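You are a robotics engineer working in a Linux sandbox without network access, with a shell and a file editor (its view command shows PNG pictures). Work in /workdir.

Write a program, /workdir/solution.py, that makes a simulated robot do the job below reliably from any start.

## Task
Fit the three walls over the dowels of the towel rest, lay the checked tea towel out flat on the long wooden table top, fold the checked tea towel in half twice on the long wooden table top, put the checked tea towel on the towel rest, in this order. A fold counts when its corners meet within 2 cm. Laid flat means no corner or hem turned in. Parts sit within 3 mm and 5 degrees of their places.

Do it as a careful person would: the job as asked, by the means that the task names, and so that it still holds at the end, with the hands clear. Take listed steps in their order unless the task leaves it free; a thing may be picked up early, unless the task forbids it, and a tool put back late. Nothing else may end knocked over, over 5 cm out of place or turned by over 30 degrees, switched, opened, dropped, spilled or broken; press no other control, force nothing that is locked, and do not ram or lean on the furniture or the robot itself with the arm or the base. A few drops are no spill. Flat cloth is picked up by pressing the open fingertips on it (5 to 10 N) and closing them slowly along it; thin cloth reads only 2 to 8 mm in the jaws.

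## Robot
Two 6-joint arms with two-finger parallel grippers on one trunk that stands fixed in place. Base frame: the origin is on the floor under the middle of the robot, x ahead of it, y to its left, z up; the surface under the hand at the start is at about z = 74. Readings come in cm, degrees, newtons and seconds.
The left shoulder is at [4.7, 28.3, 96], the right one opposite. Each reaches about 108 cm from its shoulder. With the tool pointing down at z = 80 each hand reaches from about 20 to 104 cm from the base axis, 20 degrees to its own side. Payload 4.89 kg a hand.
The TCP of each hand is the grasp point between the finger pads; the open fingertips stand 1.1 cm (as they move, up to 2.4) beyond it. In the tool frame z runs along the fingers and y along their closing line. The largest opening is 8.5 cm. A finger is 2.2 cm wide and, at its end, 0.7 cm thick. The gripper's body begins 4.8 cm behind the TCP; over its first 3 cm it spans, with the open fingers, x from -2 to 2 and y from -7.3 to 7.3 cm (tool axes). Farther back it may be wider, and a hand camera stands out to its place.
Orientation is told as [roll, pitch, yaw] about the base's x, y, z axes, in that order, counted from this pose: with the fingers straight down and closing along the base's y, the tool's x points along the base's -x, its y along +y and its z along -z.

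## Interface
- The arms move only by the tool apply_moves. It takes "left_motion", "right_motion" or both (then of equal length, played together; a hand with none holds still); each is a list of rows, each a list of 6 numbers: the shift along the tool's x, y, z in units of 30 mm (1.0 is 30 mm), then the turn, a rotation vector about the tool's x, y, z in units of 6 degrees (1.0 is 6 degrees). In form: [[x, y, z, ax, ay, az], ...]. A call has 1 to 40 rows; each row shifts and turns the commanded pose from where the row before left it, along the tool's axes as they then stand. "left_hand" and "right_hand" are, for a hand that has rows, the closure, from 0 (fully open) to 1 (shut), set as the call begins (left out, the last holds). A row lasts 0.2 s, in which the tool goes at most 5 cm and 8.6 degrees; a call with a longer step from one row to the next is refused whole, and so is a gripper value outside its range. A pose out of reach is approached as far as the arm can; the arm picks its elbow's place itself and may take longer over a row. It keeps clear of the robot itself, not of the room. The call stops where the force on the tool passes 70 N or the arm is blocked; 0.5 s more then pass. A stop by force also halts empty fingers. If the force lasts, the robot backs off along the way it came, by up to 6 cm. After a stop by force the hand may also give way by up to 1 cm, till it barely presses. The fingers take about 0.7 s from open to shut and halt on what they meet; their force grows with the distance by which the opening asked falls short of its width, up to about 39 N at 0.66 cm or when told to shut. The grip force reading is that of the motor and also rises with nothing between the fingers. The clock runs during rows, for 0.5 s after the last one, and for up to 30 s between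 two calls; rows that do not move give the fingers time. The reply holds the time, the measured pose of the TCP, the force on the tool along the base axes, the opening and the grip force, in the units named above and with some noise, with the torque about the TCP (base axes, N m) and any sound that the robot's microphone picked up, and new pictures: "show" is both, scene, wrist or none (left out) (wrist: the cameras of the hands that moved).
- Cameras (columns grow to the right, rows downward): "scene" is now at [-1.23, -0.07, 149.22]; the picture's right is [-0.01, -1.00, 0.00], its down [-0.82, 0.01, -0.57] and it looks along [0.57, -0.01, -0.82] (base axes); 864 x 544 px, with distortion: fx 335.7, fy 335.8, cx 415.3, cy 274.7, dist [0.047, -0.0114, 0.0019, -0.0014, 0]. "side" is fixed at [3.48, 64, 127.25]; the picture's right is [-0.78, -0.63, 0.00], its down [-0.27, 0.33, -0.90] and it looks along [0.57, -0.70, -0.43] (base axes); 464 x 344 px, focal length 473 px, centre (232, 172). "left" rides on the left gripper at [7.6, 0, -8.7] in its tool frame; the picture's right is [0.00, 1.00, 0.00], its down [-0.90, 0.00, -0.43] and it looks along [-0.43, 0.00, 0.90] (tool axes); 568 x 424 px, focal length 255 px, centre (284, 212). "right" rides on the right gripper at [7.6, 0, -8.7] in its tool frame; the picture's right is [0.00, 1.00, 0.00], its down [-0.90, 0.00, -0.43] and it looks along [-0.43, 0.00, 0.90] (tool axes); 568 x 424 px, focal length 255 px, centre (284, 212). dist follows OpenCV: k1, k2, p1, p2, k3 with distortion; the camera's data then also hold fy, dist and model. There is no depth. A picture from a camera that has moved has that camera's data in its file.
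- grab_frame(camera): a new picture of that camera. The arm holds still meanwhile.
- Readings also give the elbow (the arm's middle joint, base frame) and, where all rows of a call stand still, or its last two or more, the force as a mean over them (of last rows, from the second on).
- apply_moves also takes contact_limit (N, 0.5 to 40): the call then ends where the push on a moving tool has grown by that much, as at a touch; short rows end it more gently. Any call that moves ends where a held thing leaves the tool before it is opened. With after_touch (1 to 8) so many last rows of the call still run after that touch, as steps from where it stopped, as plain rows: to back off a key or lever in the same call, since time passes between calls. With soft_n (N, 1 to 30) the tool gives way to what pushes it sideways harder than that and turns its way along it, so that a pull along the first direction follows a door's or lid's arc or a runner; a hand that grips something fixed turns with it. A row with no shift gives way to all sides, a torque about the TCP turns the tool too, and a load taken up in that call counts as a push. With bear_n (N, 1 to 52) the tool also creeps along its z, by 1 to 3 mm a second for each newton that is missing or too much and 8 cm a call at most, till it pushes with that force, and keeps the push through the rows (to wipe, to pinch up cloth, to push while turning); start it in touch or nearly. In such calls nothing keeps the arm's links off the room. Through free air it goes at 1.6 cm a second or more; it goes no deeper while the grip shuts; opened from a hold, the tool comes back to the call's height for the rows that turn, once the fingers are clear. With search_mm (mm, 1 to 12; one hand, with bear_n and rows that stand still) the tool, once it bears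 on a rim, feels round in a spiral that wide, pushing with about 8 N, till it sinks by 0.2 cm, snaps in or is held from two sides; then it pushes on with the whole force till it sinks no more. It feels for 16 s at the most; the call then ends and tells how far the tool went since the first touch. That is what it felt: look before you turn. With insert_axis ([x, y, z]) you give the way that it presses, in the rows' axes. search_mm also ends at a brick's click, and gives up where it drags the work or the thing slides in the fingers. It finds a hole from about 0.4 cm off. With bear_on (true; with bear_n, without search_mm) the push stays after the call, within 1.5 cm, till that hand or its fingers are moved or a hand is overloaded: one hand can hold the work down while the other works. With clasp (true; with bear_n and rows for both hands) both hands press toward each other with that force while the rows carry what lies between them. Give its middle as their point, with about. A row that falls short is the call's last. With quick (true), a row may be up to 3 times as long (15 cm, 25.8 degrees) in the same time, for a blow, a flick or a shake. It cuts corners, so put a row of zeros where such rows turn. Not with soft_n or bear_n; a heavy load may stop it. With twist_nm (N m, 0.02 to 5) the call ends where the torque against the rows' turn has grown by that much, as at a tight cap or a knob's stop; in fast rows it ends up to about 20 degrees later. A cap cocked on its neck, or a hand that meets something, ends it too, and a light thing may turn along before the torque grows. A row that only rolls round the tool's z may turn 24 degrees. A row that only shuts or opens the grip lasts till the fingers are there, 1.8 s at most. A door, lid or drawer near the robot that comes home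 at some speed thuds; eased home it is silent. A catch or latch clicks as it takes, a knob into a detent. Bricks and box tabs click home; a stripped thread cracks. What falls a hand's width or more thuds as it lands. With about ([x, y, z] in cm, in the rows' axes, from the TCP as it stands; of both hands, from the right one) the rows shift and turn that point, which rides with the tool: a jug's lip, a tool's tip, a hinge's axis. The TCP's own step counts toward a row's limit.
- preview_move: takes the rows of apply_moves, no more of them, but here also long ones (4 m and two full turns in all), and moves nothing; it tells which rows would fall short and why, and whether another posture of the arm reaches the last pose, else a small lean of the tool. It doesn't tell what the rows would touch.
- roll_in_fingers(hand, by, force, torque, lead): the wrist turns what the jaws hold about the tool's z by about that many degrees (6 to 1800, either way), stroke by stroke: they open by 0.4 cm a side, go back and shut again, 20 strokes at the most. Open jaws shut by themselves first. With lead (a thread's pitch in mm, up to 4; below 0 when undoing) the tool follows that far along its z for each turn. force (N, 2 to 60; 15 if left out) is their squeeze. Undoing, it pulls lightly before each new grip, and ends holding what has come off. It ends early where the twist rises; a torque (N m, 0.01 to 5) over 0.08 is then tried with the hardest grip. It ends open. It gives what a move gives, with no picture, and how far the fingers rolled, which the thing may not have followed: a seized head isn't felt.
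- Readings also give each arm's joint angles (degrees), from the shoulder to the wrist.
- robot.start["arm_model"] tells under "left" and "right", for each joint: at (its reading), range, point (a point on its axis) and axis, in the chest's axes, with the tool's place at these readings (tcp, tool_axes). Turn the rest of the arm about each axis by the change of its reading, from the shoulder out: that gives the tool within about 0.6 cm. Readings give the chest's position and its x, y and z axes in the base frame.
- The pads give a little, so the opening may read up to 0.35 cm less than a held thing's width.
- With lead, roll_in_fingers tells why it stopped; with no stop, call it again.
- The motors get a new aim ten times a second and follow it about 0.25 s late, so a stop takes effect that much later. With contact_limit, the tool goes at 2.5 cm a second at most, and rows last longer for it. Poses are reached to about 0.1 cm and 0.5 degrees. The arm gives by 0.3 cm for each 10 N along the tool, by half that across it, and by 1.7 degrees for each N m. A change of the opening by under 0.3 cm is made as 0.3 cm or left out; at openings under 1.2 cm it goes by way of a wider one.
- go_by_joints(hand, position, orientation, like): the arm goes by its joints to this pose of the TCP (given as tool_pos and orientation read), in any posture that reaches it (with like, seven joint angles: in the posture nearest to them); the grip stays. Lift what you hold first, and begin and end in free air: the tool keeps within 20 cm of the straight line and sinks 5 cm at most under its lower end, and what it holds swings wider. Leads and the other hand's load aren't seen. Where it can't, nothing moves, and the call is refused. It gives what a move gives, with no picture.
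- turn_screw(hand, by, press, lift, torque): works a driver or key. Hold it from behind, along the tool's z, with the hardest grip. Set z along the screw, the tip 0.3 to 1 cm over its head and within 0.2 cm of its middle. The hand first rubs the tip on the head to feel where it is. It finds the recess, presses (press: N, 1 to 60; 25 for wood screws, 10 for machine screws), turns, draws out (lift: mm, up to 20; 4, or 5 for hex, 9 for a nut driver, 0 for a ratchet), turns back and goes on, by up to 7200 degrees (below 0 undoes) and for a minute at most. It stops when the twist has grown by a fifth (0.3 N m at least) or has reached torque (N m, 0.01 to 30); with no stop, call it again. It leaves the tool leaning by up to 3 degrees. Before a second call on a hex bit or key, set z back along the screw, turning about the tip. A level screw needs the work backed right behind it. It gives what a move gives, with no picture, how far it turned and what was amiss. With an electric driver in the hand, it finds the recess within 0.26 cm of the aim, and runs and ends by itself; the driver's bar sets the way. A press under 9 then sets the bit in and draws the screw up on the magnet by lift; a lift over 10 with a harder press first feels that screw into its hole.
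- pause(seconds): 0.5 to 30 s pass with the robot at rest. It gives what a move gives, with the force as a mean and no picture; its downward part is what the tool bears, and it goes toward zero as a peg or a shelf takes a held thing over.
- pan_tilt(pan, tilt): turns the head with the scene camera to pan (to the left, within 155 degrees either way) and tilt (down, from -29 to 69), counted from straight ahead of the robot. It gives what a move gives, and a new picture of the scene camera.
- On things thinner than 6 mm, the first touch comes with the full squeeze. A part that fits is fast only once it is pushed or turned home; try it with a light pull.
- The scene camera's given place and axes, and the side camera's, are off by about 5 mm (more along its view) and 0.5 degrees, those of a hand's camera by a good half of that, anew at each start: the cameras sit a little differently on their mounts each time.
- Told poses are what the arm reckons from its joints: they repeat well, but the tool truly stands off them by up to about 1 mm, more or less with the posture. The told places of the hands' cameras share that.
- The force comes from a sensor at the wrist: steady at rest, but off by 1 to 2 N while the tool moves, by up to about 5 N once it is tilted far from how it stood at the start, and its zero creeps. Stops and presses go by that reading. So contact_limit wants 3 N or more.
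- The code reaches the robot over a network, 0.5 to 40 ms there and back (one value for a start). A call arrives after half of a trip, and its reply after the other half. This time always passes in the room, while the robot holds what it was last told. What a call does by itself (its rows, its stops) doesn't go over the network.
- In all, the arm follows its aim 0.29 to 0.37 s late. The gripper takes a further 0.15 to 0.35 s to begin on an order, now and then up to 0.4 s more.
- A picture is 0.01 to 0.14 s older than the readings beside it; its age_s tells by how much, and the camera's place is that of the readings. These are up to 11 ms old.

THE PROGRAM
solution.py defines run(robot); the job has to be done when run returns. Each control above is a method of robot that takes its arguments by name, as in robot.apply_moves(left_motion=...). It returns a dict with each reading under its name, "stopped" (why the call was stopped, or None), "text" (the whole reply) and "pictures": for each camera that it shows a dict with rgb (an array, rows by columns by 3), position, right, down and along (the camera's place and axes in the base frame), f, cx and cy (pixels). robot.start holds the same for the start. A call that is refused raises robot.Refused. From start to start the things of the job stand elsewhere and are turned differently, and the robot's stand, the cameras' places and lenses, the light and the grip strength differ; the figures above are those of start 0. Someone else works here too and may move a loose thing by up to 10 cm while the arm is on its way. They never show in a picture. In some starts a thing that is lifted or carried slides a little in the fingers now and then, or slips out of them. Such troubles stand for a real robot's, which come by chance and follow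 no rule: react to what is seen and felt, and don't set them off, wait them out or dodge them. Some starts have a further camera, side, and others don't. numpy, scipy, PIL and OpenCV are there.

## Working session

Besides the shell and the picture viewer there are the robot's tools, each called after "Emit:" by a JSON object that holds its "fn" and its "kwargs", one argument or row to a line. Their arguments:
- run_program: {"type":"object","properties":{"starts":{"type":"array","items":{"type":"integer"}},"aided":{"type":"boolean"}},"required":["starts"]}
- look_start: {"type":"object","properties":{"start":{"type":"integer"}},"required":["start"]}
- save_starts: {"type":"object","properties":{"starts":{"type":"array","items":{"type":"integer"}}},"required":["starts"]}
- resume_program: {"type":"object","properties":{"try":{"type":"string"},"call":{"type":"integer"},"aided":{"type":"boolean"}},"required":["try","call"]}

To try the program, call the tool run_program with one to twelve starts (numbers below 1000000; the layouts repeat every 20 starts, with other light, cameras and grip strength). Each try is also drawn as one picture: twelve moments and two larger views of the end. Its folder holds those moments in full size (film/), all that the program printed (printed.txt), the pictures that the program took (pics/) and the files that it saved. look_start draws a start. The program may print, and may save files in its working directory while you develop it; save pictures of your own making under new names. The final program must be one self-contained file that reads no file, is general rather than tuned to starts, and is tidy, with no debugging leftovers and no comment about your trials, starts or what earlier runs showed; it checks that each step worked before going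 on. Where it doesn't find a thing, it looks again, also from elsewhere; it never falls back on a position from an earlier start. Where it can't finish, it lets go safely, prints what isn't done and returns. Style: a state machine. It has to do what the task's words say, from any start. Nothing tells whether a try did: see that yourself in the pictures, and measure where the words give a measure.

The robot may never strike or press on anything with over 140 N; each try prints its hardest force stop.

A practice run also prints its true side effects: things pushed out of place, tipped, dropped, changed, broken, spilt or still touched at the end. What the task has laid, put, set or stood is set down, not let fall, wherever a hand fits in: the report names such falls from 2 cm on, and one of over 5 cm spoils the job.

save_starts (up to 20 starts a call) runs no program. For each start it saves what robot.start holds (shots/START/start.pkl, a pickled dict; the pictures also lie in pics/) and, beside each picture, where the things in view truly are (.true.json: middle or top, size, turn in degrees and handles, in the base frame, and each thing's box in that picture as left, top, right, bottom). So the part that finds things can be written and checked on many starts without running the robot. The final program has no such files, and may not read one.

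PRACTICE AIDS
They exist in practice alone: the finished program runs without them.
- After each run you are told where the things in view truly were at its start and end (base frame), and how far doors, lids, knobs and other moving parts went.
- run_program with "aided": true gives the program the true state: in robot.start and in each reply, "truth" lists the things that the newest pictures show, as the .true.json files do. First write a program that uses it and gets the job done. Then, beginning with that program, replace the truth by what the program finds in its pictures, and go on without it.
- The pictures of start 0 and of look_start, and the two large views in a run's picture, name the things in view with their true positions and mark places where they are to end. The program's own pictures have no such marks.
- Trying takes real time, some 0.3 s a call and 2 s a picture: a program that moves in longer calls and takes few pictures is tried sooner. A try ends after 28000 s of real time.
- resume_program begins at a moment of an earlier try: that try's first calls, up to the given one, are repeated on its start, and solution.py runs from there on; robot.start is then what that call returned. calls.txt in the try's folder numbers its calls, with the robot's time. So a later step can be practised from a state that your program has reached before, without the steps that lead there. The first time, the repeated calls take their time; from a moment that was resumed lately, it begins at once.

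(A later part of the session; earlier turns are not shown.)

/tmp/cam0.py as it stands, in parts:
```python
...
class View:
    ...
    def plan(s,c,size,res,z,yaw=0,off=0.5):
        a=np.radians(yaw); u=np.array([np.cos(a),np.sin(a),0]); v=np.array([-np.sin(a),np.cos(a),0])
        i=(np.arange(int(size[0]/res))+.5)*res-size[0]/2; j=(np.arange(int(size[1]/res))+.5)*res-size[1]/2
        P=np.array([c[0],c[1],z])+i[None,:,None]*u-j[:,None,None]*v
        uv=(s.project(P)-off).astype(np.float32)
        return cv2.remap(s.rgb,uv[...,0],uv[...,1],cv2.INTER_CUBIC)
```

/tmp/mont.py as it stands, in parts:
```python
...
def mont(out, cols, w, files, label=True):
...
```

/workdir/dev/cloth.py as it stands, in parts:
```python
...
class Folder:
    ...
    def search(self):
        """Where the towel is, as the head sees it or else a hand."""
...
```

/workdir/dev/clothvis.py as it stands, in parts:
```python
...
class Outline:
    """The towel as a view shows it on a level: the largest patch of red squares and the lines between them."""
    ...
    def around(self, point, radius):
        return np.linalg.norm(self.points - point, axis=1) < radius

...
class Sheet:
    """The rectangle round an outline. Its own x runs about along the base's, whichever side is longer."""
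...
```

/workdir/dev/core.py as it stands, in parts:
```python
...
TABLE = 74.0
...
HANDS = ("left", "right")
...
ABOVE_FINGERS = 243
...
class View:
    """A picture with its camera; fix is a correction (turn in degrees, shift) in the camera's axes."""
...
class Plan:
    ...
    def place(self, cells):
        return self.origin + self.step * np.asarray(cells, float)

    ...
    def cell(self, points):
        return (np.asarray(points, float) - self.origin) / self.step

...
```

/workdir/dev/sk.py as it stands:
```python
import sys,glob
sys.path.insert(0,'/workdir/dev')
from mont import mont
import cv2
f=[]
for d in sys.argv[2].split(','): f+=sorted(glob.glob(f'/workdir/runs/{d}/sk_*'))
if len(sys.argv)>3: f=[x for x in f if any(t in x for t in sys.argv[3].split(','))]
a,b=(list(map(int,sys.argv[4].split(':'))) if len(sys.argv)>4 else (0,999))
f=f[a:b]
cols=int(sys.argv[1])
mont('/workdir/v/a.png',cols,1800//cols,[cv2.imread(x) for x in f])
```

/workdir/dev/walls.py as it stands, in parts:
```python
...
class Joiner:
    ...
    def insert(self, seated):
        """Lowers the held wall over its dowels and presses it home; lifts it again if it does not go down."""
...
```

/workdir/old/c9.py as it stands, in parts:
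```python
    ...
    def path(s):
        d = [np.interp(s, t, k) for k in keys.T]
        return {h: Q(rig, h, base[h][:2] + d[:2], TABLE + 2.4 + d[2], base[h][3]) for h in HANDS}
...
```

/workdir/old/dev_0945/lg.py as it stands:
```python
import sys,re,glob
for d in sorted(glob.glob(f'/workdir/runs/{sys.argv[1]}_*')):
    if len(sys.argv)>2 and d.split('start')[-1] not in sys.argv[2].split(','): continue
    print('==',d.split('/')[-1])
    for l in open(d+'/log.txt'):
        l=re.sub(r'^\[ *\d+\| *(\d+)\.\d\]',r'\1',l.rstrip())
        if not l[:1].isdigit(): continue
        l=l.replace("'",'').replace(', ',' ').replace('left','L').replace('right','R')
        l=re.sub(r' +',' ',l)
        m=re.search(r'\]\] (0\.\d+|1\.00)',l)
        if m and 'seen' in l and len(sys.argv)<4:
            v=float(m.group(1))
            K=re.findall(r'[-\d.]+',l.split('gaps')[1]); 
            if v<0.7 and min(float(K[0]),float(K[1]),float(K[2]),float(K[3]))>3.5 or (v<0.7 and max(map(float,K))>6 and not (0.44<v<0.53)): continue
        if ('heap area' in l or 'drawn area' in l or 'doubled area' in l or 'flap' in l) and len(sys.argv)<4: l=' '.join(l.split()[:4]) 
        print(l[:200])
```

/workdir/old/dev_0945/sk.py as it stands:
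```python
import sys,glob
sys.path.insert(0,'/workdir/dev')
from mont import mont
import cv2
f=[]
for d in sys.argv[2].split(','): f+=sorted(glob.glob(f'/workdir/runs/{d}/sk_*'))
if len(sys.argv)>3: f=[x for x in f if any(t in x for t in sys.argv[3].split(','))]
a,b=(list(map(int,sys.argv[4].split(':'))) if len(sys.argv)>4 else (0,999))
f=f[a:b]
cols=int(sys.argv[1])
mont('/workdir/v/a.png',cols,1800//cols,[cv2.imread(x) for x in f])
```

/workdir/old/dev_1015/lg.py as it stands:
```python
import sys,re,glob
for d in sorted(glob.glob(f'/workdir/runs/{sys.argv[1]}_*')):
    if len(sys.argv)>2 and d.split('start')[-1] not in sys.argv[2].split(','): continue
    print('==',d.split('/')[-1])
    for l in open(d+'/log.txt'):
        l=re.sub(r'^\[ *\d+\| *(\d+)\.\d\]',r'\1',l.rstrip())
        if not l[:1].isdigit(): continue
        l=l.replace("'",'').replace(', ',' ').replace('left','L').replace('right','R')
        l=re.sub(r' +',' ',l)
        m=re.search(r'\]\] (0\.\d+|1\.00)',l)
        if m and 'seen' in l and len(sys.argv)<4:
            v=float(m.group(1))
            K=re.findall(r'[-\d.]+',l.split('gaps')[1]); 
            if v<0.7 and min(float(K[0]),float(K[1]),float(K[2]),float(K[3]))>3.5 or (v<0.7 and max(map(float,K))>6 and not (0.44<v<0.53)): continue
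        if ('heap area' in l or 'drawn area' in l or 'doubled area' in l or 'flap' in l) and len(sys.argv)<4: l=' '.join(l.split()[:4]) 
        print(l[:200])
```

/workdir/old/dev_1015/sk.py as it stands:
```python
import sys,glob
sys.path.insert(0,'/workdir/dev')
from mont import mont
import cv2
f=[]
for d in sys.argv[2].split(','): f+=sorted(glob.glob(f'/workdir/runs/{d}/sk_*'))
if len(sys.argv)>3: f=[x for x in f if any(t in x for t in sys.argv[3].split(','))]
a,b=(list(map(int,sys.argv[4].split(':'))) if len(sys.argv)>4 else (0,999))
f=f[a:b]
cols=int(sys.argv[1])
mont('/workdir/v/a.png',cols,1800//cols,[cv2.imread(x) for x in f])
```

```bash
cd /workdir; python3 dev/lg.py 042 40,46 | cut -c1-200; python3 dev/sk.py 7 042_start40,042_start46 survey
```

```text
== 042_start40
 ins0.0 ins0.1 ins1.7 | searched [ 0. 0.07 -0.17 -0.2 0.19 0.12] [-0.1 -0.5 0.8] | open 0.21 | 19.6x17.7 d5.9 a248
174 draw_out | pL0.47 | open 0.22 | 15.6x25.5 d5.1 a274
200 double_over | pL0.44 | pR0.4 | span 39.85 | open 0.28 gaps [2.5, 3.5] | 10.1x42.0 d3.7 a332
265 draw_out | pL0.36 | open 0.35 | 15.1x36.9 d5.2 a411
296 double_over | pL0.25 | pR0.47 | span 47.27 | open 0.54 | 21.9x44.9 d11.1 a659
363 open_out | flap -39.348633 22.49 | phL0.25 R0.32 | span 34.66 | open 0.77 | 28.0x39.8 d7.8 a965
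405 lay_again | pL0.25 R0.4 | span 39.97 | open 0.83 | 27.0x42.0 d2.6 a1044
444 lay_again | pL0.25 R0.21 | span 37.52 | open 0.82 | 28.0x39.3 d2.7 a1056
485 draw_out | pL0.29 | open 0.34 | 12.3x44.8 d7.3 a382
515 double_over | pL0.29 | pR0.29 | span 44.29 | open 0.43 | 16.3x46.3 d9.8 a521
579 draw_out | phL0.32 | open 0.29 | 12.4x36.3 d3.2 a351
608 double_over | phL0.25 | pR0.29 | span 53.33 | open 0.47 | 20.1x48.0 d14.1 a560
675 open_out | flap 44.93039 12.78
675 SETBACK open_out the towel shows no free flap | open 0.47 | 19.9x47.6 d14.0 a555
683 draw_out | phL0.32 | open 0.34 | 14.9x45.1 d8.4 a399
720 double_over | pL0.47 | phR0.29 | span 50.40 | open 0.57 | 20.3x48.2 d10.5 a695
782 open_out | flap -34.33229 18.69 | phL0.25 R0.25 | span 38.73 | open 0.88 | 28.3x42.5 d3.5 a1108
824 lay_again | pL0.36 R0.0 | pR0.21 | span 35.95 | open 0.80 | 26.8x42.3 d4.0 a1017
871 lay_again | pL0.36 R0.21 | span 38.94
905 give_up
911 clear_hands
== 042_start46
 ins-0.0 ins-0.0 ins0.0 | open 0.27 | 20.1x21.0 d6.3 a326
172 draw_out | pL0.24 | open 0.35 | 16.4x31.8 d4.2 a438
199 double_over | pL0.36 | pR0.28 | span 42.71 | open 0.37 | 18.3x42.1 d10.7 a449
265 draw_out | phL0.32 | open 0.30 | 13.7x38.8 d6.1 a371
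300 double_over | pL0.28 | phR0.24 | span 49.05 | open 0.39 | 17.5x47.5 d12.3 a463
364 open_out | flap -27.157318 17.30 | phL0.16 R1.24 | pL0.92 | span 39.15 | open 0.90 | 28.7x43.5 d7.4 a1132
414 lay_again | pL0.24 R0.16 | pR0.28 | span 39.35 | open 0.93 | 28.1x43.3 d1.5
464 smooth | slack 3.96 | slack 0.83 | open 1.00 | 29.3x44.4 d0.6
497 fold_across | pR0.28 L0.28 | open 0.52 gaps [0.8, 0.9] | 30.0x22.0 d0.8
534 fold_along | pR0.24 | squeezed 0.40 37.50 | open 0.27 MAXGAP 1.8 | 15.2x22.2 d1.7
588 draw_out | pL0.32 | open 0.15 | 15.8x15.1 d3.4 a193
619 double_over | pL0.6
647 SETBACK double_over the towel is not where it was seen | open 0.15 | 14.2x14.8 d2.7 a176
669 draw_out | pL0.56 | open 0.14 | 14.2x14.5 d2.5 a160
698 double_over | pL0.44 | pR0.32 | span 37.67 | open 0.38 | 20.6x37.5 d14.4 a459
763 draw_out | phL0.24 | open 0.38 | 14.4x43.2 d7.7 a471
792 double_over | pL0.24 | pR0.24 | span 53.71 | open 0.47 | 20.8x50.3 d17.4 a553
859 open_out | flap 37.948647 21.80 | phL0.24 R0.28 | span 37.89 | open 0.83 | 28.0x40.2 d5.4 a1050
902 give_up
907 clear_hands
```

View /workdir/v/a.png

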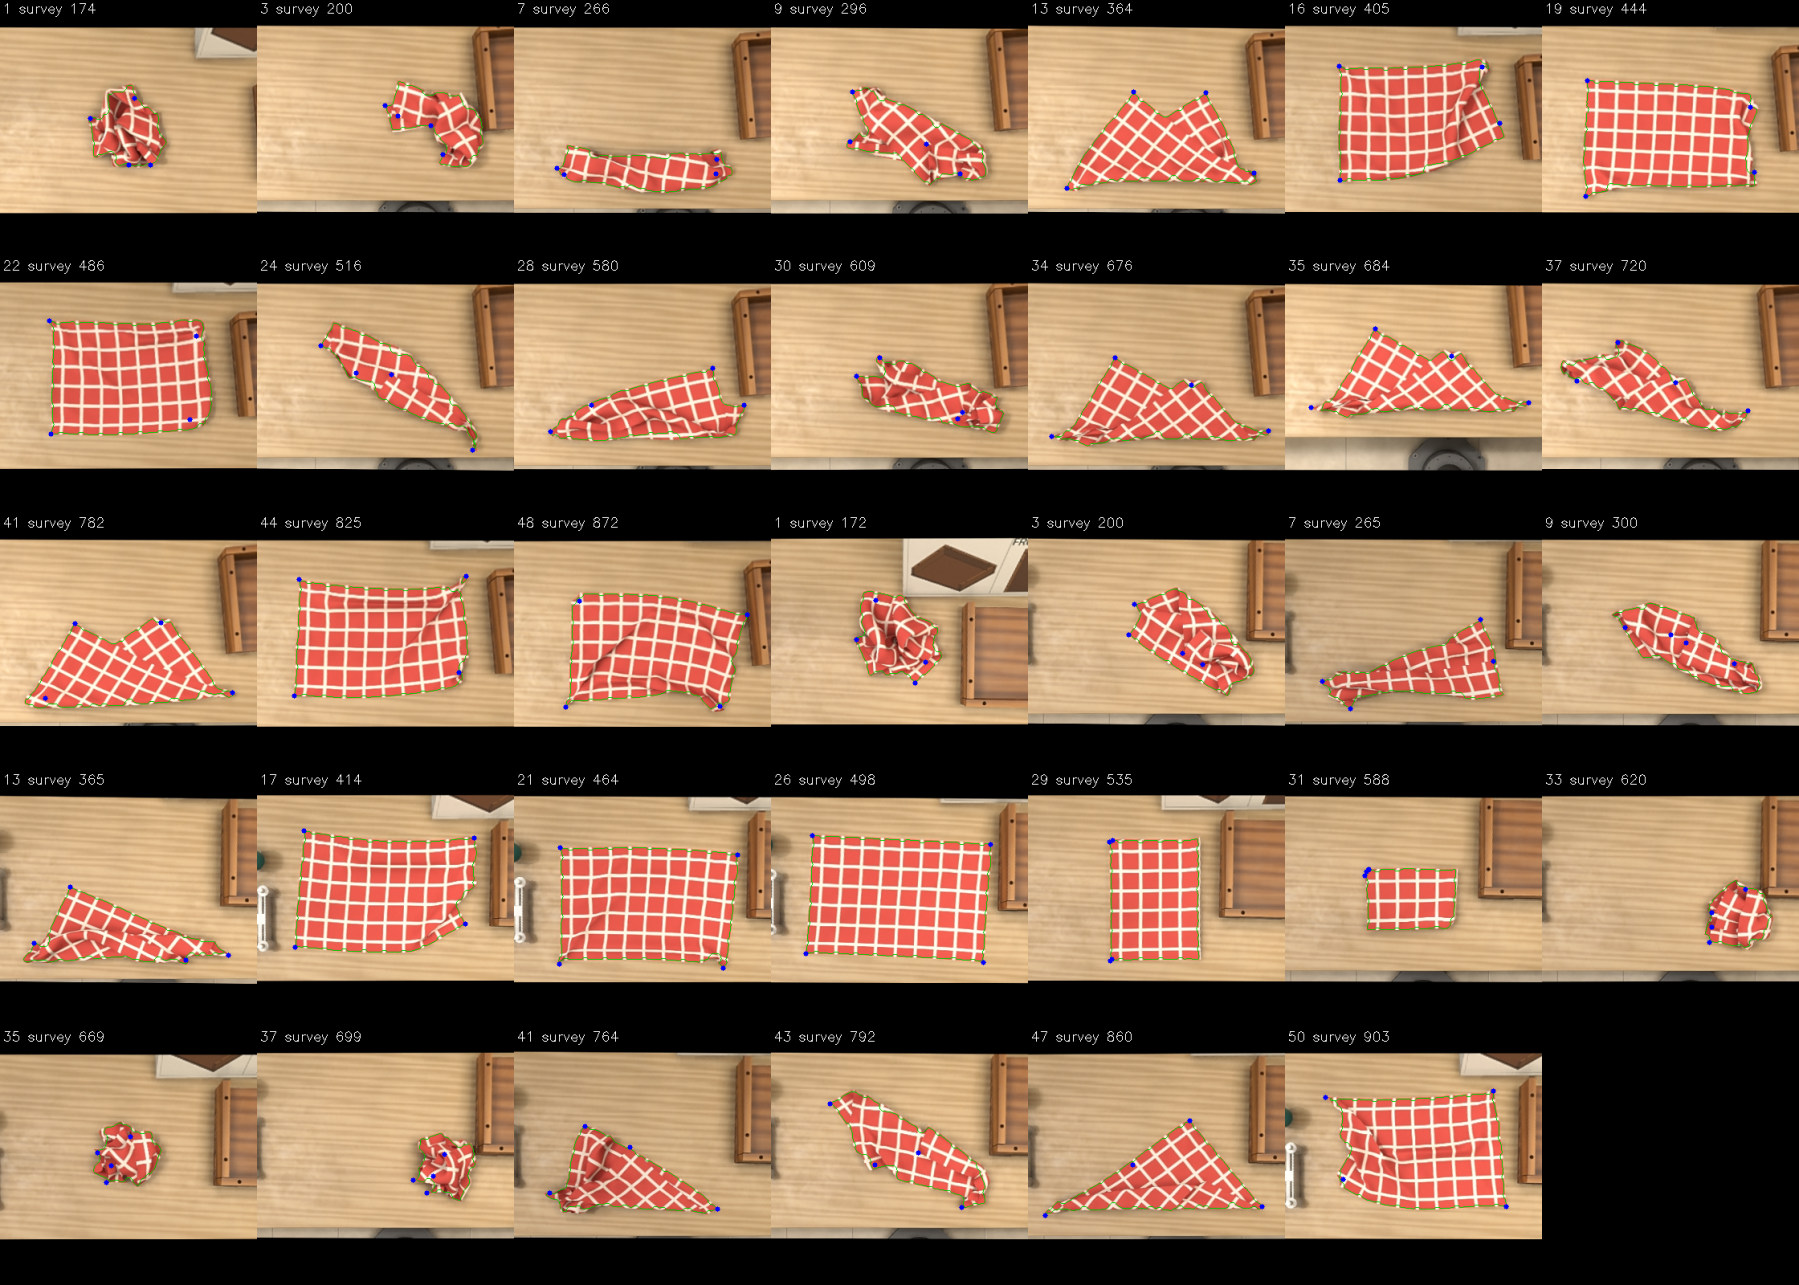

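```bash
cd /workdir; grep STATE runs/042_start46/log.txt | awk '{print $0}' | cut -c1-40 | head -60 | paste - - - ; cat dev/k1.py; nproc; cat dev/mock.py
```

```text
[   0|  0.0] STATE locate_rest	[   9|  5.7] STATE calibrate	[  48| 37.1] STATE locate_rest
[  48| 37.1] STATE calibrate	[  76| 62.4] STATE locate_rest	[  76| 62.4] STATE check_walls
[  79| 64.9] STATE fit_wall	[ 114| 94.0] STATE check_walls	[ 119| 98.1] STATE fit_wall
[ 160|129.3] STATE check_walls	[ 163|131.8] STATE fit_wall	[ 215|163.9] STATE check_walls
[ 220|166.3] STATE survey	[ 231|172.5] STATE check_laid	[ 231|172.5] STATE draw_out
[ 354|197.0] STATE survey	[ 358|199.5] STATE double_over	[ 611|257.6] STATE survey
[ 620|265.4] STATE check_laid	[ 620|265.4] STATE draw_out	[ 732|296.1] STATE survey
[ 738|300.4] STATE double_over	[ 980|357.1] STATE survey	[ 991|364.9] STATE open_out
[1139|406.2] STATE survey	[1150|414.2] STATE check_laid	[1150|414.2] STATE lay_again
[1315|458.6] STATE survey	[1324|464.3] STATE check_laid	[1324|464.3] STATE smooth
[1390|491.1] STATE survey	[1399|497.9] STATE check_laid	[1399|497.9] STATE fold_across
[1507|529.5] STATE survey	[1514|534.8] STATE check_half	[1514|534.8] STATE fold_along
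[1728|574.3] STATE check_walls	[1738|582.8] STATE survey	[1745|588.5] STATE check_quarter
[1745|588.5] STATE check_laid	[1745|588.5] STATE draw_out	[1853|617.1] STATE survey
[1857|619.8] STATE double_over	[1972|647.7] STATE put_towel_down	[2034|662.1] STATE survey
[2047|669.3] STATE check_laid	[2047|669.3] STATE draw_out	[2228|696.2] STATE survey
[2233|698.7] STATE double_over	[2564|755.9] STATE survey	[2576|763.7] STATE check_laid
[2576|763.7] STATE draw_out	[2700|787.9] STATE survey	[2708|792.0] STATE double_over
[2989|851.8] STATE survey	[2998|859.5] STATE open_out	[3126|894.0] STATE survey
[3137|902.8] STATE give_up	[3143|907.4] STATE clear_hands	
def run(robot):
    patch_start(robot)
    rig = Rig(robot)
    t = [t for t in robot.start["truth"] if t["name"] == "towel rest" and "centre" in t][0]
    rest = np.array([*t["centre"][:2], t["yaw"]])
    edge = find_table_edge(View(robot.start["pictures"]["scene"]), rest)
    f = Folder(rig, rest, edge); note("edge", edge, f.middle)
    state, lays, smooths = "heap", 0, 0
    while rig.now["time"] < LIMIT or (state in ("half", "quarter", "put") and rig.now["time"] < LIMIT + 80):
        try:
            o = f.survey(); s = o.sheet()
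            note(state, "area", o.area, "size", s.size, "dent", float(s.dent), s.frame)
            if state == "laid":
                side = f.trailing if s.edge_length(f.trailing) > 39 else -f.trailing
                if s.measures(TOWEL[::-1], 1.0, 1.5, 1.0) and smooths: f.fold_across(s); state = "half"; continue
                elif s.measures(TOWEL[::-1], 2.7, 1.5, 2.3) and smooths < 2: f.smooth(s); smooths += 1; continue
                elif s.edge_length(side) > 39 and lays < 4: f.lay_again(s, side); lays += 1; smooths = 0; continue
                else: state = "heap"
            if state == "heap": f.draw_out(o); state = "drawn"
            elif state == "drawn": state = "doubled" if f.lay_diagonal(o) > 44.5 else "heap"
            elif state == "doubled": f.open_out(o); state, lays, smooths = "laid", 0, 0
            elif state == "half":
                side_views(f, s, (2, 3))
                if not s.measures(np.array([30, 22.5]), 2.0, 1.5, 2.0): break
                f.fold_along(s); state = "quarter"
            elif state == "quarter":
                side_views(f, s, (2,))
                if not s.measures(np.array([15, 22.5]), 2.5, 2.0, 2.0): break
                f.put_on_rest(s); state = "put"
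            else: break
        except Setback as e:
            note("SETBACK", state, e)
            for _ in range(3):
                try: f.put_down(); break
                except Setback as e: note("again", e)
            state = "heap"
def side_views(f, s, which):
    rig = f.rig
    for i in which:
        c = s.corners[i]
        for k, (dy, lean) in enumerate(((9, 25),)):
            rig.travel({"left": pose_at(c + [0, dy], TABLE + 4, -90, lean_toward([0, -1], lean))})
            v = rig.look("left"); _N["n"] += 1
            cv2.imwrite("sk_%03d_side.png" % _N["n"], v.rgb[::-1, ::-1, ::-1])
            _pickle.dump((v.picture, rig.truth, c), open("side_%03d.pkl" % _N["n"], "wb"))
LIMIT = 380
2
"""kinematic mock with a painted towel, to catch python errors and check reach"""
import pickle, sys, numpy as np, cv2
from scipy.spatial.transform import Rotation as R
src=''.join(open(f'/workdir/dev/{p}.py').read() for p in ['core','wallvis','walls','clothvis','cloth'])
exec(compile(src,'all.py','exec'))
np.set_printoptions(precision=1, suppress=True, linewidth=220)
VERB=[False]
def note(*a):
    if VERB[0]: print(*a)
def trace(rig,c,a):
    if VERB[0]: print('   %5.1f'%rig.now['time'],[len(a[k]) for k in a if k.endswith('motion')],rig.tip('left'),rig.tip('right'),{k:v for k,v in a.items() if not k.endswith('motion')})
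def sketch(*a): pass
def report(*a): pass
class Mock:
    class Refused(Exception): pass
    def __init__(s,n):
        s.start=pickle.load(open(f'/workdir/shots/{n}/start.pkl','rb')); s.now=dict(s.start); s.poly=None; s.gridturn=0; s.mind=99
    def axes(s,h): return R.from_euler('xyz',s.now[h+'_orientation'],degrees=True).as_matrix()@TOOL_DOWN
    def apply_moves(s,**a):
        s.now=dict(s.now); s.now['stopped']=None
        n=0
        for h in HANDS:
            if h+'_motion' not in a: continue
            A=s.axes(h); p=np.array(s.now[h+'_tool_pos'],float); rows=a[h+'_motion']; n=len(rows)
            assert 1<=n<=40
            if 'contact_limit' in a and len([k for k in a if k.endswith('motion')])==2: rows=rows[:max(1,int(len(rows)*0.45))]
            for r in rows:
                r=np.array(r); assert np.linalg.norm(r[:3])*3<=5 and np.linalg.norm(r[3:])*6<=8.6,r
                p=p+A@r[:3]*3; A=A@R.from_rotvec(r[3:]*6,degrees=True).as_matrix()
            s.now[h+'_ft_force']=[0,0,0]
            if 'bear_n' in a: s.now[h+'_ft_force']=[0,0,7]
            s.now[h+'_tool_pos']=p.tolist(); s.now[h+'_orientation']=R.from_matrix(A@TOOL_DOWN).as_euler('xyz',degrees=True).tolist()
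            if h+'_hand' in a: s.now[h+'_grip_width']=max(8.5*(1-a[h+'_hand']),0.3)
        s.now['time']+=0.5+0.2*n
        return s.now
    def grab_frame(s,camera):
        if camera=='scene': pic=dict(s.start['pictures']['scene'])
        else:
            A=s.axes(camera); pic=dict(position=np.array(s.now[camera+'_tool_pos'])+A@CAMERA_IN_TOOL,right=A@[0,1,0],down=A@[-.9026,0,-.4305],along=A@[-.4305,0,.9026],f=255,cx=284,cy=212,rgb=np.zeros((424,568,3),np.uint8))
        v=View(pic); H,W=pic['rgb'].shape[:2]; px=np.dstack(np.meshgrid(np.arange(W),np.arange(H))).reshape(-1,2)
        q=v.on_level(px,74.3); img=np.tile(np.array([200,170,125],np.uint8),(H*W,1))
        m=np.zeros((1000,1000),np.uint8); cv2.fillPoly(m,[np.round((np.array(s.poly)+[0,100])*5).astype(np.int32)],1)
        c=np.clip(np.round((q+[0,100])*5),0,999).astype(int); inside=m[c[:,1],c[:,0]]>0
        l=placed([0,0,-s.gridturn],q-s.poly[0]); white=(np.abs(l%5-2.5)<0.45).any(1)
        img[inside]=[190,50,50]; img[inside&white]=[230,225,220]
        pic['rgb']=img.reshape(H,W,3); return {'pictures':{camera:pic}}
def rect(c,size,turn=0): return placed([*c,turn],QUADRANTS*np.array(size)/2)
if __name__=='__main__':
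    import json
    for n in map(int,sys.argv[1].split(',')):
        VERB[0]=len(sys.argv)>2
        m=Mock(n); rig=Rig(m)
        T=json.load(open(f'/workdir/shots/{n}/pics/000_scene.true.json')); T=T if isinstance(T,list) else T['things']
        t=[t for t in T if t['name']=='towel rest'][0]; rest=np.array([*t['centre'][:2],t['yaw']])
        edge=find_table_edge(View(m.start['pictures']['scene']),rest); f=Folder(rig,rest,edge); print(n,'edge',edge,'middle',f.middle,'rest',rest)
        def stage(name,poly,fn,gt=0):
            m.poly=np.array(poly); m.gridturn=gt; t0=rig.now['time']
            if VERB[0]: print('==',name)
            try: o=f.survey(); fn(o); print('  ',name,'ok %.0f s'%(rig.now['time']-t0))
            except Setback as e: print('  ',name,'SETBACK',e)
        x,y=f.drag_lane(),f.middle[1]
        stage('draw',rect((edge+20,20),(20,25),20),f.draw_out)
        stage('diag',[(x,y+18),(x+9,y+6),(x+5,y-12),(x,y-22),(x-7,y-10),(x-8,y+6)],f.lay_diagonal)
        e=f.middle-[15,3]
        stage('open',[e+[0,-26],e+[23,-11],e+[16,0],e+[23,11],e+[0,26]],f.open_out,33)
        stage('again',rect(f.middle,(30,45),3),lambda o:f.lay_again(Sheet(o)),3)
        stage('again+',rect(f.middle,(30,45),3),lambda o:f.lay_again(Sheet(o)),3)
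        stage('smooth',rect(f.middle,(29,44),3),lambda o:f.smooth(Sheet(o)),3)
        stage('across',rect(f.middle,(30,45),3),lambda o:f.fold_across(Sheet(o)),3)
        stage('along',rect(f.middle-[0,10],(30,22),2),lambda o:f.fold_along(Sheet(o)),2)
        f.put_down()
        stage('put',rect([max(edge+13,43)+4,f.middle[1]-10],(15,22),2),lambda o:f.put_on_rest(Sheet(o)),2)
```

```bash
cd /workdir; python3 dev/lg.py 042 41,42,59 | cut -c1-170; python3 dev/sk.py 8 042_start41,042_start42,042_start59 survey
```

```text
== 042_start41
 ins0.0 | shift [ 27.42 -26.31 88.78] 1.60 0 0.00 2.80 [-0. -0.05 0.05 -0.13 -0.08 -0.19] | closed 1.61 [0. 0.1 0.5] ins1.7 | searched [-0.01 -0.04 0. -0.47 -0. 0.3 ] [-0
245 draw_out | pL0.21 | open 0.31 | 15.4x35.5 d6.0 a393
277 double_over | pL0.31 | pR0.31 | span 41.69 | open 0.45 | 18.6x42.4 d10.3 a567
339 draw_out | pL0.0 | pL0.29 | open 0.41 | 20.5x34.6 d9.8 a504
382 double_over | pL0.23 | pR0.29 | span 52.26 | short L [ 36.65 47.76 78.37 -89.9 0.4 -0.2 ] [ 35. 47.56 76.8 -90. 0. 0. ]
438 SETBACK double_over the L hands move ended early: stopped in row 26 (R hand): the force on the tool passed its limit at 92 N (the  | open 0.35 | 23.3x24.5 d6.7 a422
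463 draw_out | pL0.29 | open 0.34 | 15.0x41.0 d7.5 a401
493 double_over | pL0.29 | pR0.29 | span 52.95 | short L [38.01 47.86 79.67 89.8 -0.2 -0.1 ] [35. 47.91 76.8 90. 0. 0. ]
545 SETBACK double_over the L hands move ended early: stopped in row 25 (R hand): the force on the tool passed its limit at 70 N (the  | open 0.28 | 22.0x23.4 d6.2 a333
569 draw_out | phL0.23 | open 0.43 | 17.9x39.1 d8.0 a520
597 double_over | pL0.21 | pR0.31 | span 44.55 | open 0.60 | 24.3x47.9 d13.6 a731
666 open_out | flap -43.24993 23.42 | phL0.21 R0.23 | span 39.87 | open 0.85 | 28.9x41.9 d8.0 a1079
709 lay_again | pL0.91 R0.36 | span 41.23 | open 0.90 | 27.8x43.5 d2.9 a1158
752 lay_again | pL0.21 R0.23 | span 39.53 | open 0.90 | 28.2x43.5 d2.4 a1151
790 lay_again | pL0.0 R0.21 | pL0.23 | span 40.30 | open 0.95 | 28.6x43.5 d1.1
843 smooth | slack 2.41 | slack 0.71 | open 1.00 | 29.4x44.4 d0.7
879 fold_across | pR0.23 L0.23
907 give_up
913 clear_hands
== 042_start42
 ins-0.0 ins1.6 | searched [ 0.06 -0.25 -0.03 -0.43 0.5 0. ] [0.1 0.1 1.7] | shift [ 27.8 -31.03 86.32] 1.60 0 0.00 2.80 [-0.07 -0.01 -0.09 -0.06 -0.19 0.14] | closed 1.6
205 draw_out | pL0.35 | open 0.28 | 15.5x33.2 d6.3 a322
232 double_over | pL0.29 | pR0.29 | span 52.99 | open 0.63 | 23.5x48.9 d13.4 a759
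298 open_out | flap 35.76629 22.48 | phL0.24 R0.0 | pR0.29 | span 38.66 | open 0.93 | 28.3x42.8 d1.7
349 smooth | slack 2.22 | slack 1.10 | open 0.98 | 28.9x44.2 d0.9
380 fold_across | pR0.29 L0.29 | open 0.52 gaps [0.8, 1.0] | 30.1x21.8 d0.8
420 fold_along | pR0.29 | squeezed 0.33 39.10 | open 0.27 MAXGAP 3.6 | 16.2x22.0 d1.7
481 draw_out | pL0.2 | open 0.33 | 13.7x37.9 d4.0 a376
512 double_over | phL0.29 | pR0.29 | span 50.97 | open 0.60 | 20.6x49.3 d11.9 a720
578 open_out | flap 34.1055 19.09 | pL0.29 R0.29 | span 40.52 | open 0.79 | 23.7x43.0 d2.3 a937
619 lay_again | pL0.11 R0.0 | pL0.29 R0.09 | pR0.24 | span 38.55 | open 0.75 | 24.1x42.6 d3.1 a932
679 lay_again | pL0.29 R0.0 | pR0.29 | span 36.67 | open 0.86 | 25.8x42.2 d2.7 a1038
733 lay_again | pL0.0 R0.33 | pL0.24 | span 39.49 | open 0.77 | 24.6x43.0 d4.4 a968
783 lay_again | pL0.29 R0.0 | pR0.24 | span 37.95 | open 0.93 | 27.7x43.7 d2.5 a1170
836 lay_again | pL0.0 R0.24 | pL0.29 | span 38.90 | open 0.93 | 28.3x43.0 d2.6 a1180
884 draw_out | pL0.24
912 give_up
918 clear_hands
== 042_start59
 ins-0.0 ins0.0 ins1.6 | searched [-0.17 -0.28 -0.01 -0.09 0.6 -0.08] [ 1.4 -0.7 2.8] | open 0.27 | 20.3x19.8 d6.0 a307
175 draw_out | pL0.21 | open 0.32 | 19.2x29.0 d10.7 a388
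206 double_over | pL0.12 | pL0.23 | pR0.39 | span 41.36 | open 0.46 | 25.0x35.7 d15.5 a557
285 draw_out | phL0.28 | open 0.45 | 17.5x40.9 d5.8 a560
316 double_over | pL0.16 | pL1.08 | pR0.0 | pR0.23 | span 51.33 | open 0.57 | 21.2x48.3 d10.8 a693
408 open_out | flap 35.430405 22.19 | phL0.23 R0.32 | span 39.44 | open 0.86 | 28.0x42.7 d3.8 a1080
456 lay_again | pL0.28 R0.21 | span 40.93 | open 0.96 | 28.8x43.5 d1.1
495 smooth | slack 2.09 | slack 0.47 | open 1.00 | 29.4x44.4 d0.7
528 fold_across | pR0.23 L0.28 | open 0.53 gaps [0.5, 0.6] | 29.6x22.2 d0.7
566 fold_along | pR0.39 | squeezed 0.64 6.40 | short L [ 41.88 23.48 76.85 -89.84 0.23 -44.7 ] [ 38.88 23.48 90.85 -89.84 0.23 -44.7 ]
615 SETBACK fold_along the L hands move ended early: out of reach | open 0.29 MAXGAP 1.4 | 15.2x22.4 d0.8
625 draw_out | pL0.28 | open 0.33 | 14.4x33.6 d4.8 a407
656 double_over | pL0.37 | pR0.28 | span 49.63 | open 0.61 | 23.0x49.3 d14.0 a742
724 open_out | flap -31.68348 22.26 | pL0.21 R0.23 | span 40.63 | open 0.96 | 28.8x43.7 d1.4
767 smooth | slack 1.92 | slack 1.46 | open 1.00 | 29.2x44.3 d0.8
803 fold_across | pR0.28 L0.23 | open 0.54 gaps [0.7, 1.0] | 29.9x22.0 d0.8
840 fold_along | pR0.28 | squeezed 0.44 10.10 | short L [ 41.5 23.39 77.02 -90. 0. -44.7 ] [ 38.82 23.5 90.84 -90. 0. -45.2 ]
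892 SETBACK fold_along the L hands move ended early: out of reach | open 0.26 MAXGAP 1.6 | 15.5x22.2 d2.0
903 give_up
908 clear_hands
```

View /workdir/v/a.png

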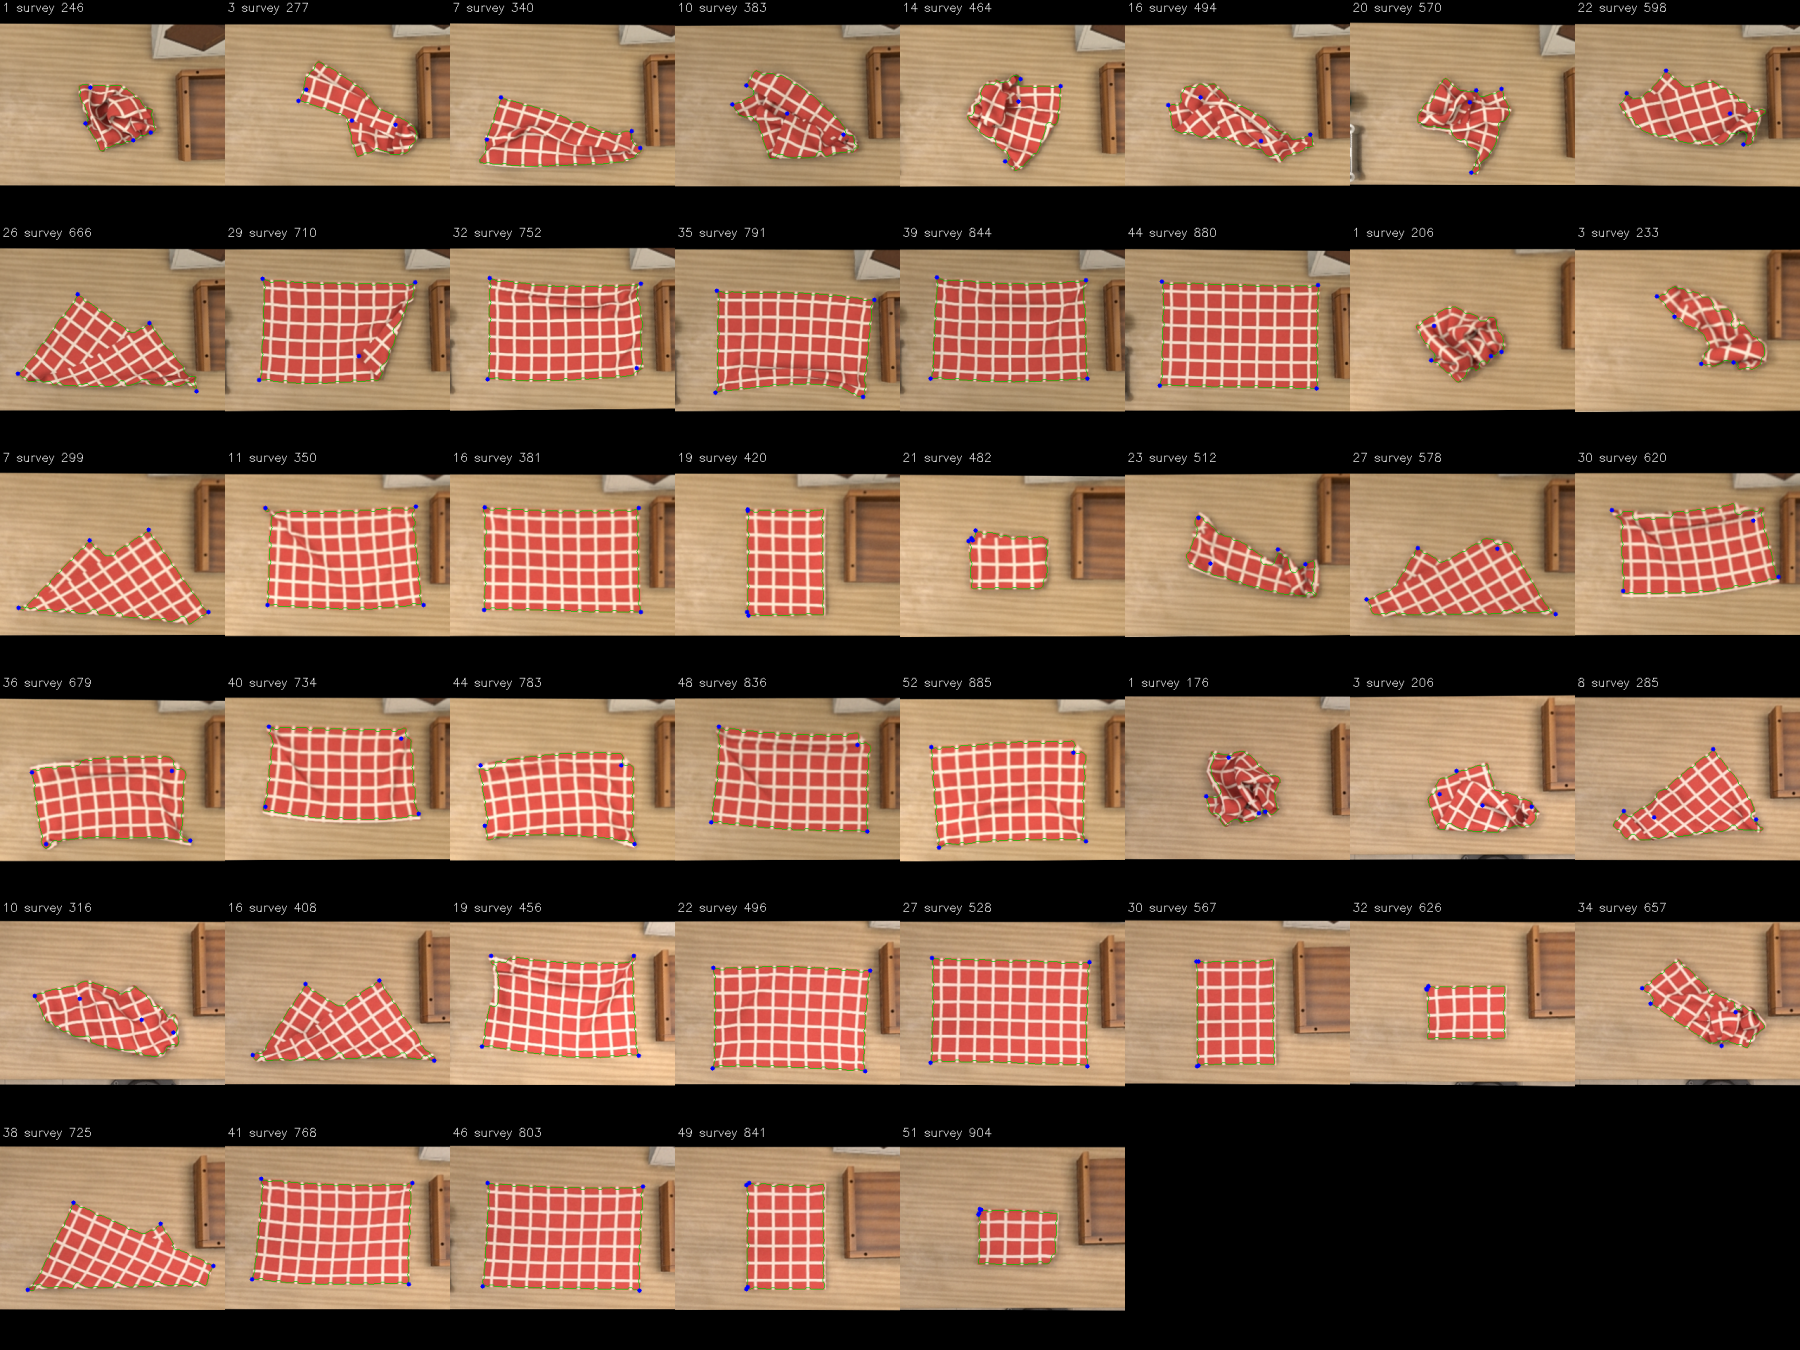

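```bash
cd /workdir; ls runs/042_start42/pics | tail -8; ls runs/042_start42/pics | wc -l; ls runs/042_start42/pics/*true* 2>/dev/null | wc -l; tail -5 runs/042_start42/calls.txt | cut -c1-200; grep -n "calibrated" runs/042_start42/log.txt; f=$(ls runs/042_start42/pics/*left.json | tail -1); cat $f | head -c 900
```

```text
471_right.json
471_right.png
477_left.json
477_left.png
491_left.json
491_left.png
493_left.json
493_left.png
198
0
449 910.2 s apply_moves
450 912.5 s apply_moves
451 913.7 s apply_moves
452 918.5 s apply_moves
453 919.8 s apply_moves
3:[  48| 35.8] calibrated left [ 0.14  0.24  0.12  0.04  0.17 -0.05] [ 56.17 -27.23 -89.59] 0.04 [6, 6, 5, 4, 4, 4, 5]
6:[  74| 60.1] calibrated right [-0.28 -0.32 -0.04 -0.12 -0.   -0.37] [ 56.1  -27.09 -89.68] 0.05 [6, 6, 5, 5, 4, 4, 5]
{"position": [41.62, 1.55, 97.02], "right": [0.7629, -0.6466, -0.0042], "down": [-0.5818, -0.6892, 0.4319], "along": [-0.2821, -0.327, -0.9019], "f": 255.0, "cx": 284.0, "cy": 212.0, "age_s": 0.032}
```

```bash
cd /workdir; cat > dev/t_sheet.py <<'E'
"""surveys of earlier runs with the true corners: python3 dev/t_sheet.py RUNGLOB"""
import pickle,glob,sys,json,re,ast
src=''.join(open(f'/workdir/dev/{p}.py').read() for p in ['core','wallvis','walls','clothvis'])
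exec(compile(src,'all.py','exec'))
np.set_printoptions(precision=1,suppress=True,linewidth=250)
sys.path.insert(0,'/workdir/dev'); from mont import mont
def load(f):
    d=json.load(open(f[:-4]+'.json')); d['rgb']=cv2.imread(f)[...,::-1]; return d
def surveys(pattern):
    out=[]
    for d in sorted(glob.glob(f'/workdir/runs/{pattern}')):
        fix={h:np.zeros(6) for h in HANDS}; seen=[]
        for l in open(d+'/log.txt'):
            m=re.search(r'calibrated (\w+) \[([^\]]*)\]',l)
            if m: fix[m.group(1)]=np.array(m.group(2).split(),float)
            m=re.search(r'\| *([\d.]+)\] +seen (\[\[.*\]\]) ([\d.]+)',l)
            if m: seen.append((float(m.group(1)),np.array(ast.literal_eval(m.group(2))),float(m.group(3))))
        times={int(l.split()[0]):float(l.split()[1]) for l in open(d+'/calls.txt') if l.split()[0].isdigit()}
        pics=[(f,load(f)) for f in sorted(glob.glob(d+'/pics/*.png')) if 'scene' not in f and 'side' not in f]
        pics=[(f,p) for f,p in pics if p['position'][2]>TABLE+47]
        pics=[(f,p) for f,p in pics if Outline(View(p,rows=ABOVE_FINGERS),(55,20),110).area>100][-len(seen):] if seen else []
        for (f,p),(t,K,o) in zip(pics,seen):
            out.append((d.split('/')[-1],t,View(p,fix['left' if 'left' in f else 'right'],ABOVE_FINGERS),K,o))
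    return out
if __name__=='__main__':
    S=surveys(sys.argv[1]); pickle.dump([(a,t,v.picture,K,o) for a,t,v,K,o in S],open('/workdir/v/surveys_%s.pkl'%sys.argv[1][:3],'wb')); print(len(S))
E
python3 dev/t_sheet.py '042_start4[0126]' ; cp v/surveys_042.pkl v/surveys_042a.pkl; python3 dev/t_sheet.py '042_start59'; cat > /tmp/t.py <<'E'
import sys; sys.path.insert(0,'/workdir/dev')
from t_sheet import *
S=pickle.load(open('/workdir/v/surveys_042a.pkl','rb'))+pickle.load(open('/workdir/v/surveys_042.pkl','rb'))
ims=[]
for name,t,p,K,o in S:
    if o<0.7: continue
    ol=Outline(View(p,rows=ABOVE_FINGERS),K[:,:2].mean(0),64)
    if ol.area<700: continue
    sh=Sheet(ol); plan=ol.plan
    labels,n=ndimage.label(ol.red&ol.mask)
    cells=plan.place(np.argwhere(labels>0)[:,::-1]); lab=labels[labels>0]
    areas=[]; d=[]
    for c in sh.corners:
        k=lab[np.argmin(np.linalg.norm(cells-c,axis=1))]; areas.append((lab==k).sum()*0.04); d.append(np.linalg.norm(K[:,:2]-c,axis=1).min())
    print(name[-2:],t,o,'areas',np.array(areas),'dist',np.array(d),'blunt',np.array([ol.around(c,4).sum()*.04/12.6 for c in sh.corners]))
    im=np.clip(plan.rgb,0,255).astype(np.uint8)[...,::-1].copy(); im[labels>0]=im[labels>0]*0.6
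    for q in K: cv2.circle(im,tuple(plan.cell(q[:2]).astype(int)),3,(255,0,0),-1)
    im=np.ascontiguousarray(np.rot90(im[::-1]))[50:-50,20:-20].copy(); cv2.putText(im,'%s %d'%(name[-2:],t),(3,16),0,0.55,(0,0,0),2); ims.append(im)
mont('/workdir/v/a.png',6,300,ims)
E
python3 /tmp/t.py
```

```text
63
16
40 405.4 0.77 areas [6.4 0.7 1.9 3.7] dist [3.2 1.2 0.3 0.2] blunt [1.1 0.8 0.9 1.1]
40 444.2 0.83 areas [0.6 4.5 3.6 2.8] dist [3.2 3.1 0.1 0.6] blunt [1.  1.4 1.  0.9]
40 485.7 0.82 areas [0.6 7.4 1.6 3.5] dist [3.2 3.7 0.6 0.4] blunt [1.6 1.3 0.9 1. ]
40 824.6 0.88 areas [ 6.8 22.4  2.7  3.9] dist [2.8 4.5 0.5 0.5] blunt [1.5 1.4 1.  1. ]
40 871.7 0.8 areas [0.2 3.7 0.6 1. ] dist [0.5 0.7 1.  0.9] blunt [1.2 1.  1.6 0.6]
41 709.8 0.85 areas [4.1 1.5 3.6 3.5] dist [9.  0.6 0.6 0.7] blunt [1.3 1.  1.  1.1]
41 752.5 0.9 areas [1.  0.8 3.3 3.6] dist [1.2 0.9 0.7 0.6] blunt [1.6 1.  1.1 1. ]
41 790.7 0.9 areas [3.8 3.3 3.9 2.6] dist [0.4 0.1 0.6 0.7] blunt [1.1 1.1 1.  0.9]
41 843.5 0.95 areas [4.  2.5 2.5 3.9] dist [0.3 0.5 0.7 0.6] blunt [1.2 0.9 1.  1. ]
41 879.6 1.0 areas [3.9 3.7 3.8 4. ] dist [0.3 0.5 0.8 0.6] blunt [1.2 1.2 1.1 1.1]
42 349.8 0.93 areas [3.1 2.3 1.1 3.4] dist [0.5 0.7 0.3 0.8] blunt [1.1 1.1 0.2 1.2]
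42 380.9 0.98 areas [3.7 3.2 2.8 3.5] dist [0.3 0.7 0.6 0.9] blunt [1.1 1.1 1.  1.2]
42 619.8 0.79 areas [8.  1.6 8.1 7.6] dist [0.5 4.6 2.5 0.8] blunt [1.  1.  1.  1.1]
42 679.2 0.75 areas [2.  5.5 6.2 5.6] dist [0.2 2.8 0.7 0.9] blunt [0.5 1.7 1.1 1. ]
42 733.8 0.86 areas [6.5 4.6 0.7 7.6] dist [0.4 3.2 1.3 1. ] blunt [1.  1.1 1.1 1.1]
42 783.0 0.77 areas [4.4 6.2 7.1 1.7] dist [0.4 2.5 1.1 3.8] blunt [0.8 1.7 1.  1. ]
42 836.2 0.93 areas [3.6 5.3 1.6 3.4] dist [0.2 4.  0.9 0.9] blunt [1.2 1.3 1.1 1.2]
42 884.8 0.93 areas [1.4 6.3 2.9 2.6] dist [0.5 3.2 0.8 0.7] blunt [0.9 1.3 1.2 1. ]
46 414.2 0.9 areas [3.8 2.7 3.  3.6] dist [1.2 0.7 0.9 0.3] blunt [1.3 1.2 1.  1.2]
46 464.3 0.93 areas [2.5 3.  3.4 1.4] dist [0.5 0.7 0.9 0.5] blunt [0.6 1.3 1.1 0.8]
46 497.9 1.0 areas [3.8 3.3 3.4 3.6] dist [0.5 0.7 0.9 0.2] blunt [1.1 1.2 1.1 1. ]
46 902.8 0.83 areas [3.9 1.5 0.6 8.1] dist [0.2 0.7 1.5 2.7] blunt [1.  1.  0.5 1.7]
59 456.0 0.86 areas [3.5 1.6 0.8 3.9] dist [0.9 0.8 2.1 0.3] blunt [1.  0.6 0.7 1.1]
59 495.7 0.96 areas [3.5 3.7 3.4 2.6] dist [0.8 1.1 0.9 0.1] blunt [1.  1.  1.  0.9]
59 528.5 1.0 areas [3.9 3.4 3.9 3.9] dist [0.8 1.3 0.9 0.2] blunt [1.1 1.1 1.1 1. ]
59 767.5 0.96 areas [3.8 2.  2.8 3.6] dist [0.9 1.  1.  0.2] blunt [1.1 0.9 1.  1.1]
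59 803.3 1.0 areas [4.1 2.9 3.4 4. ] dist [0.8 1.2 1.1 0.2] blunt [1.1 1.  1.1 1.1]
```

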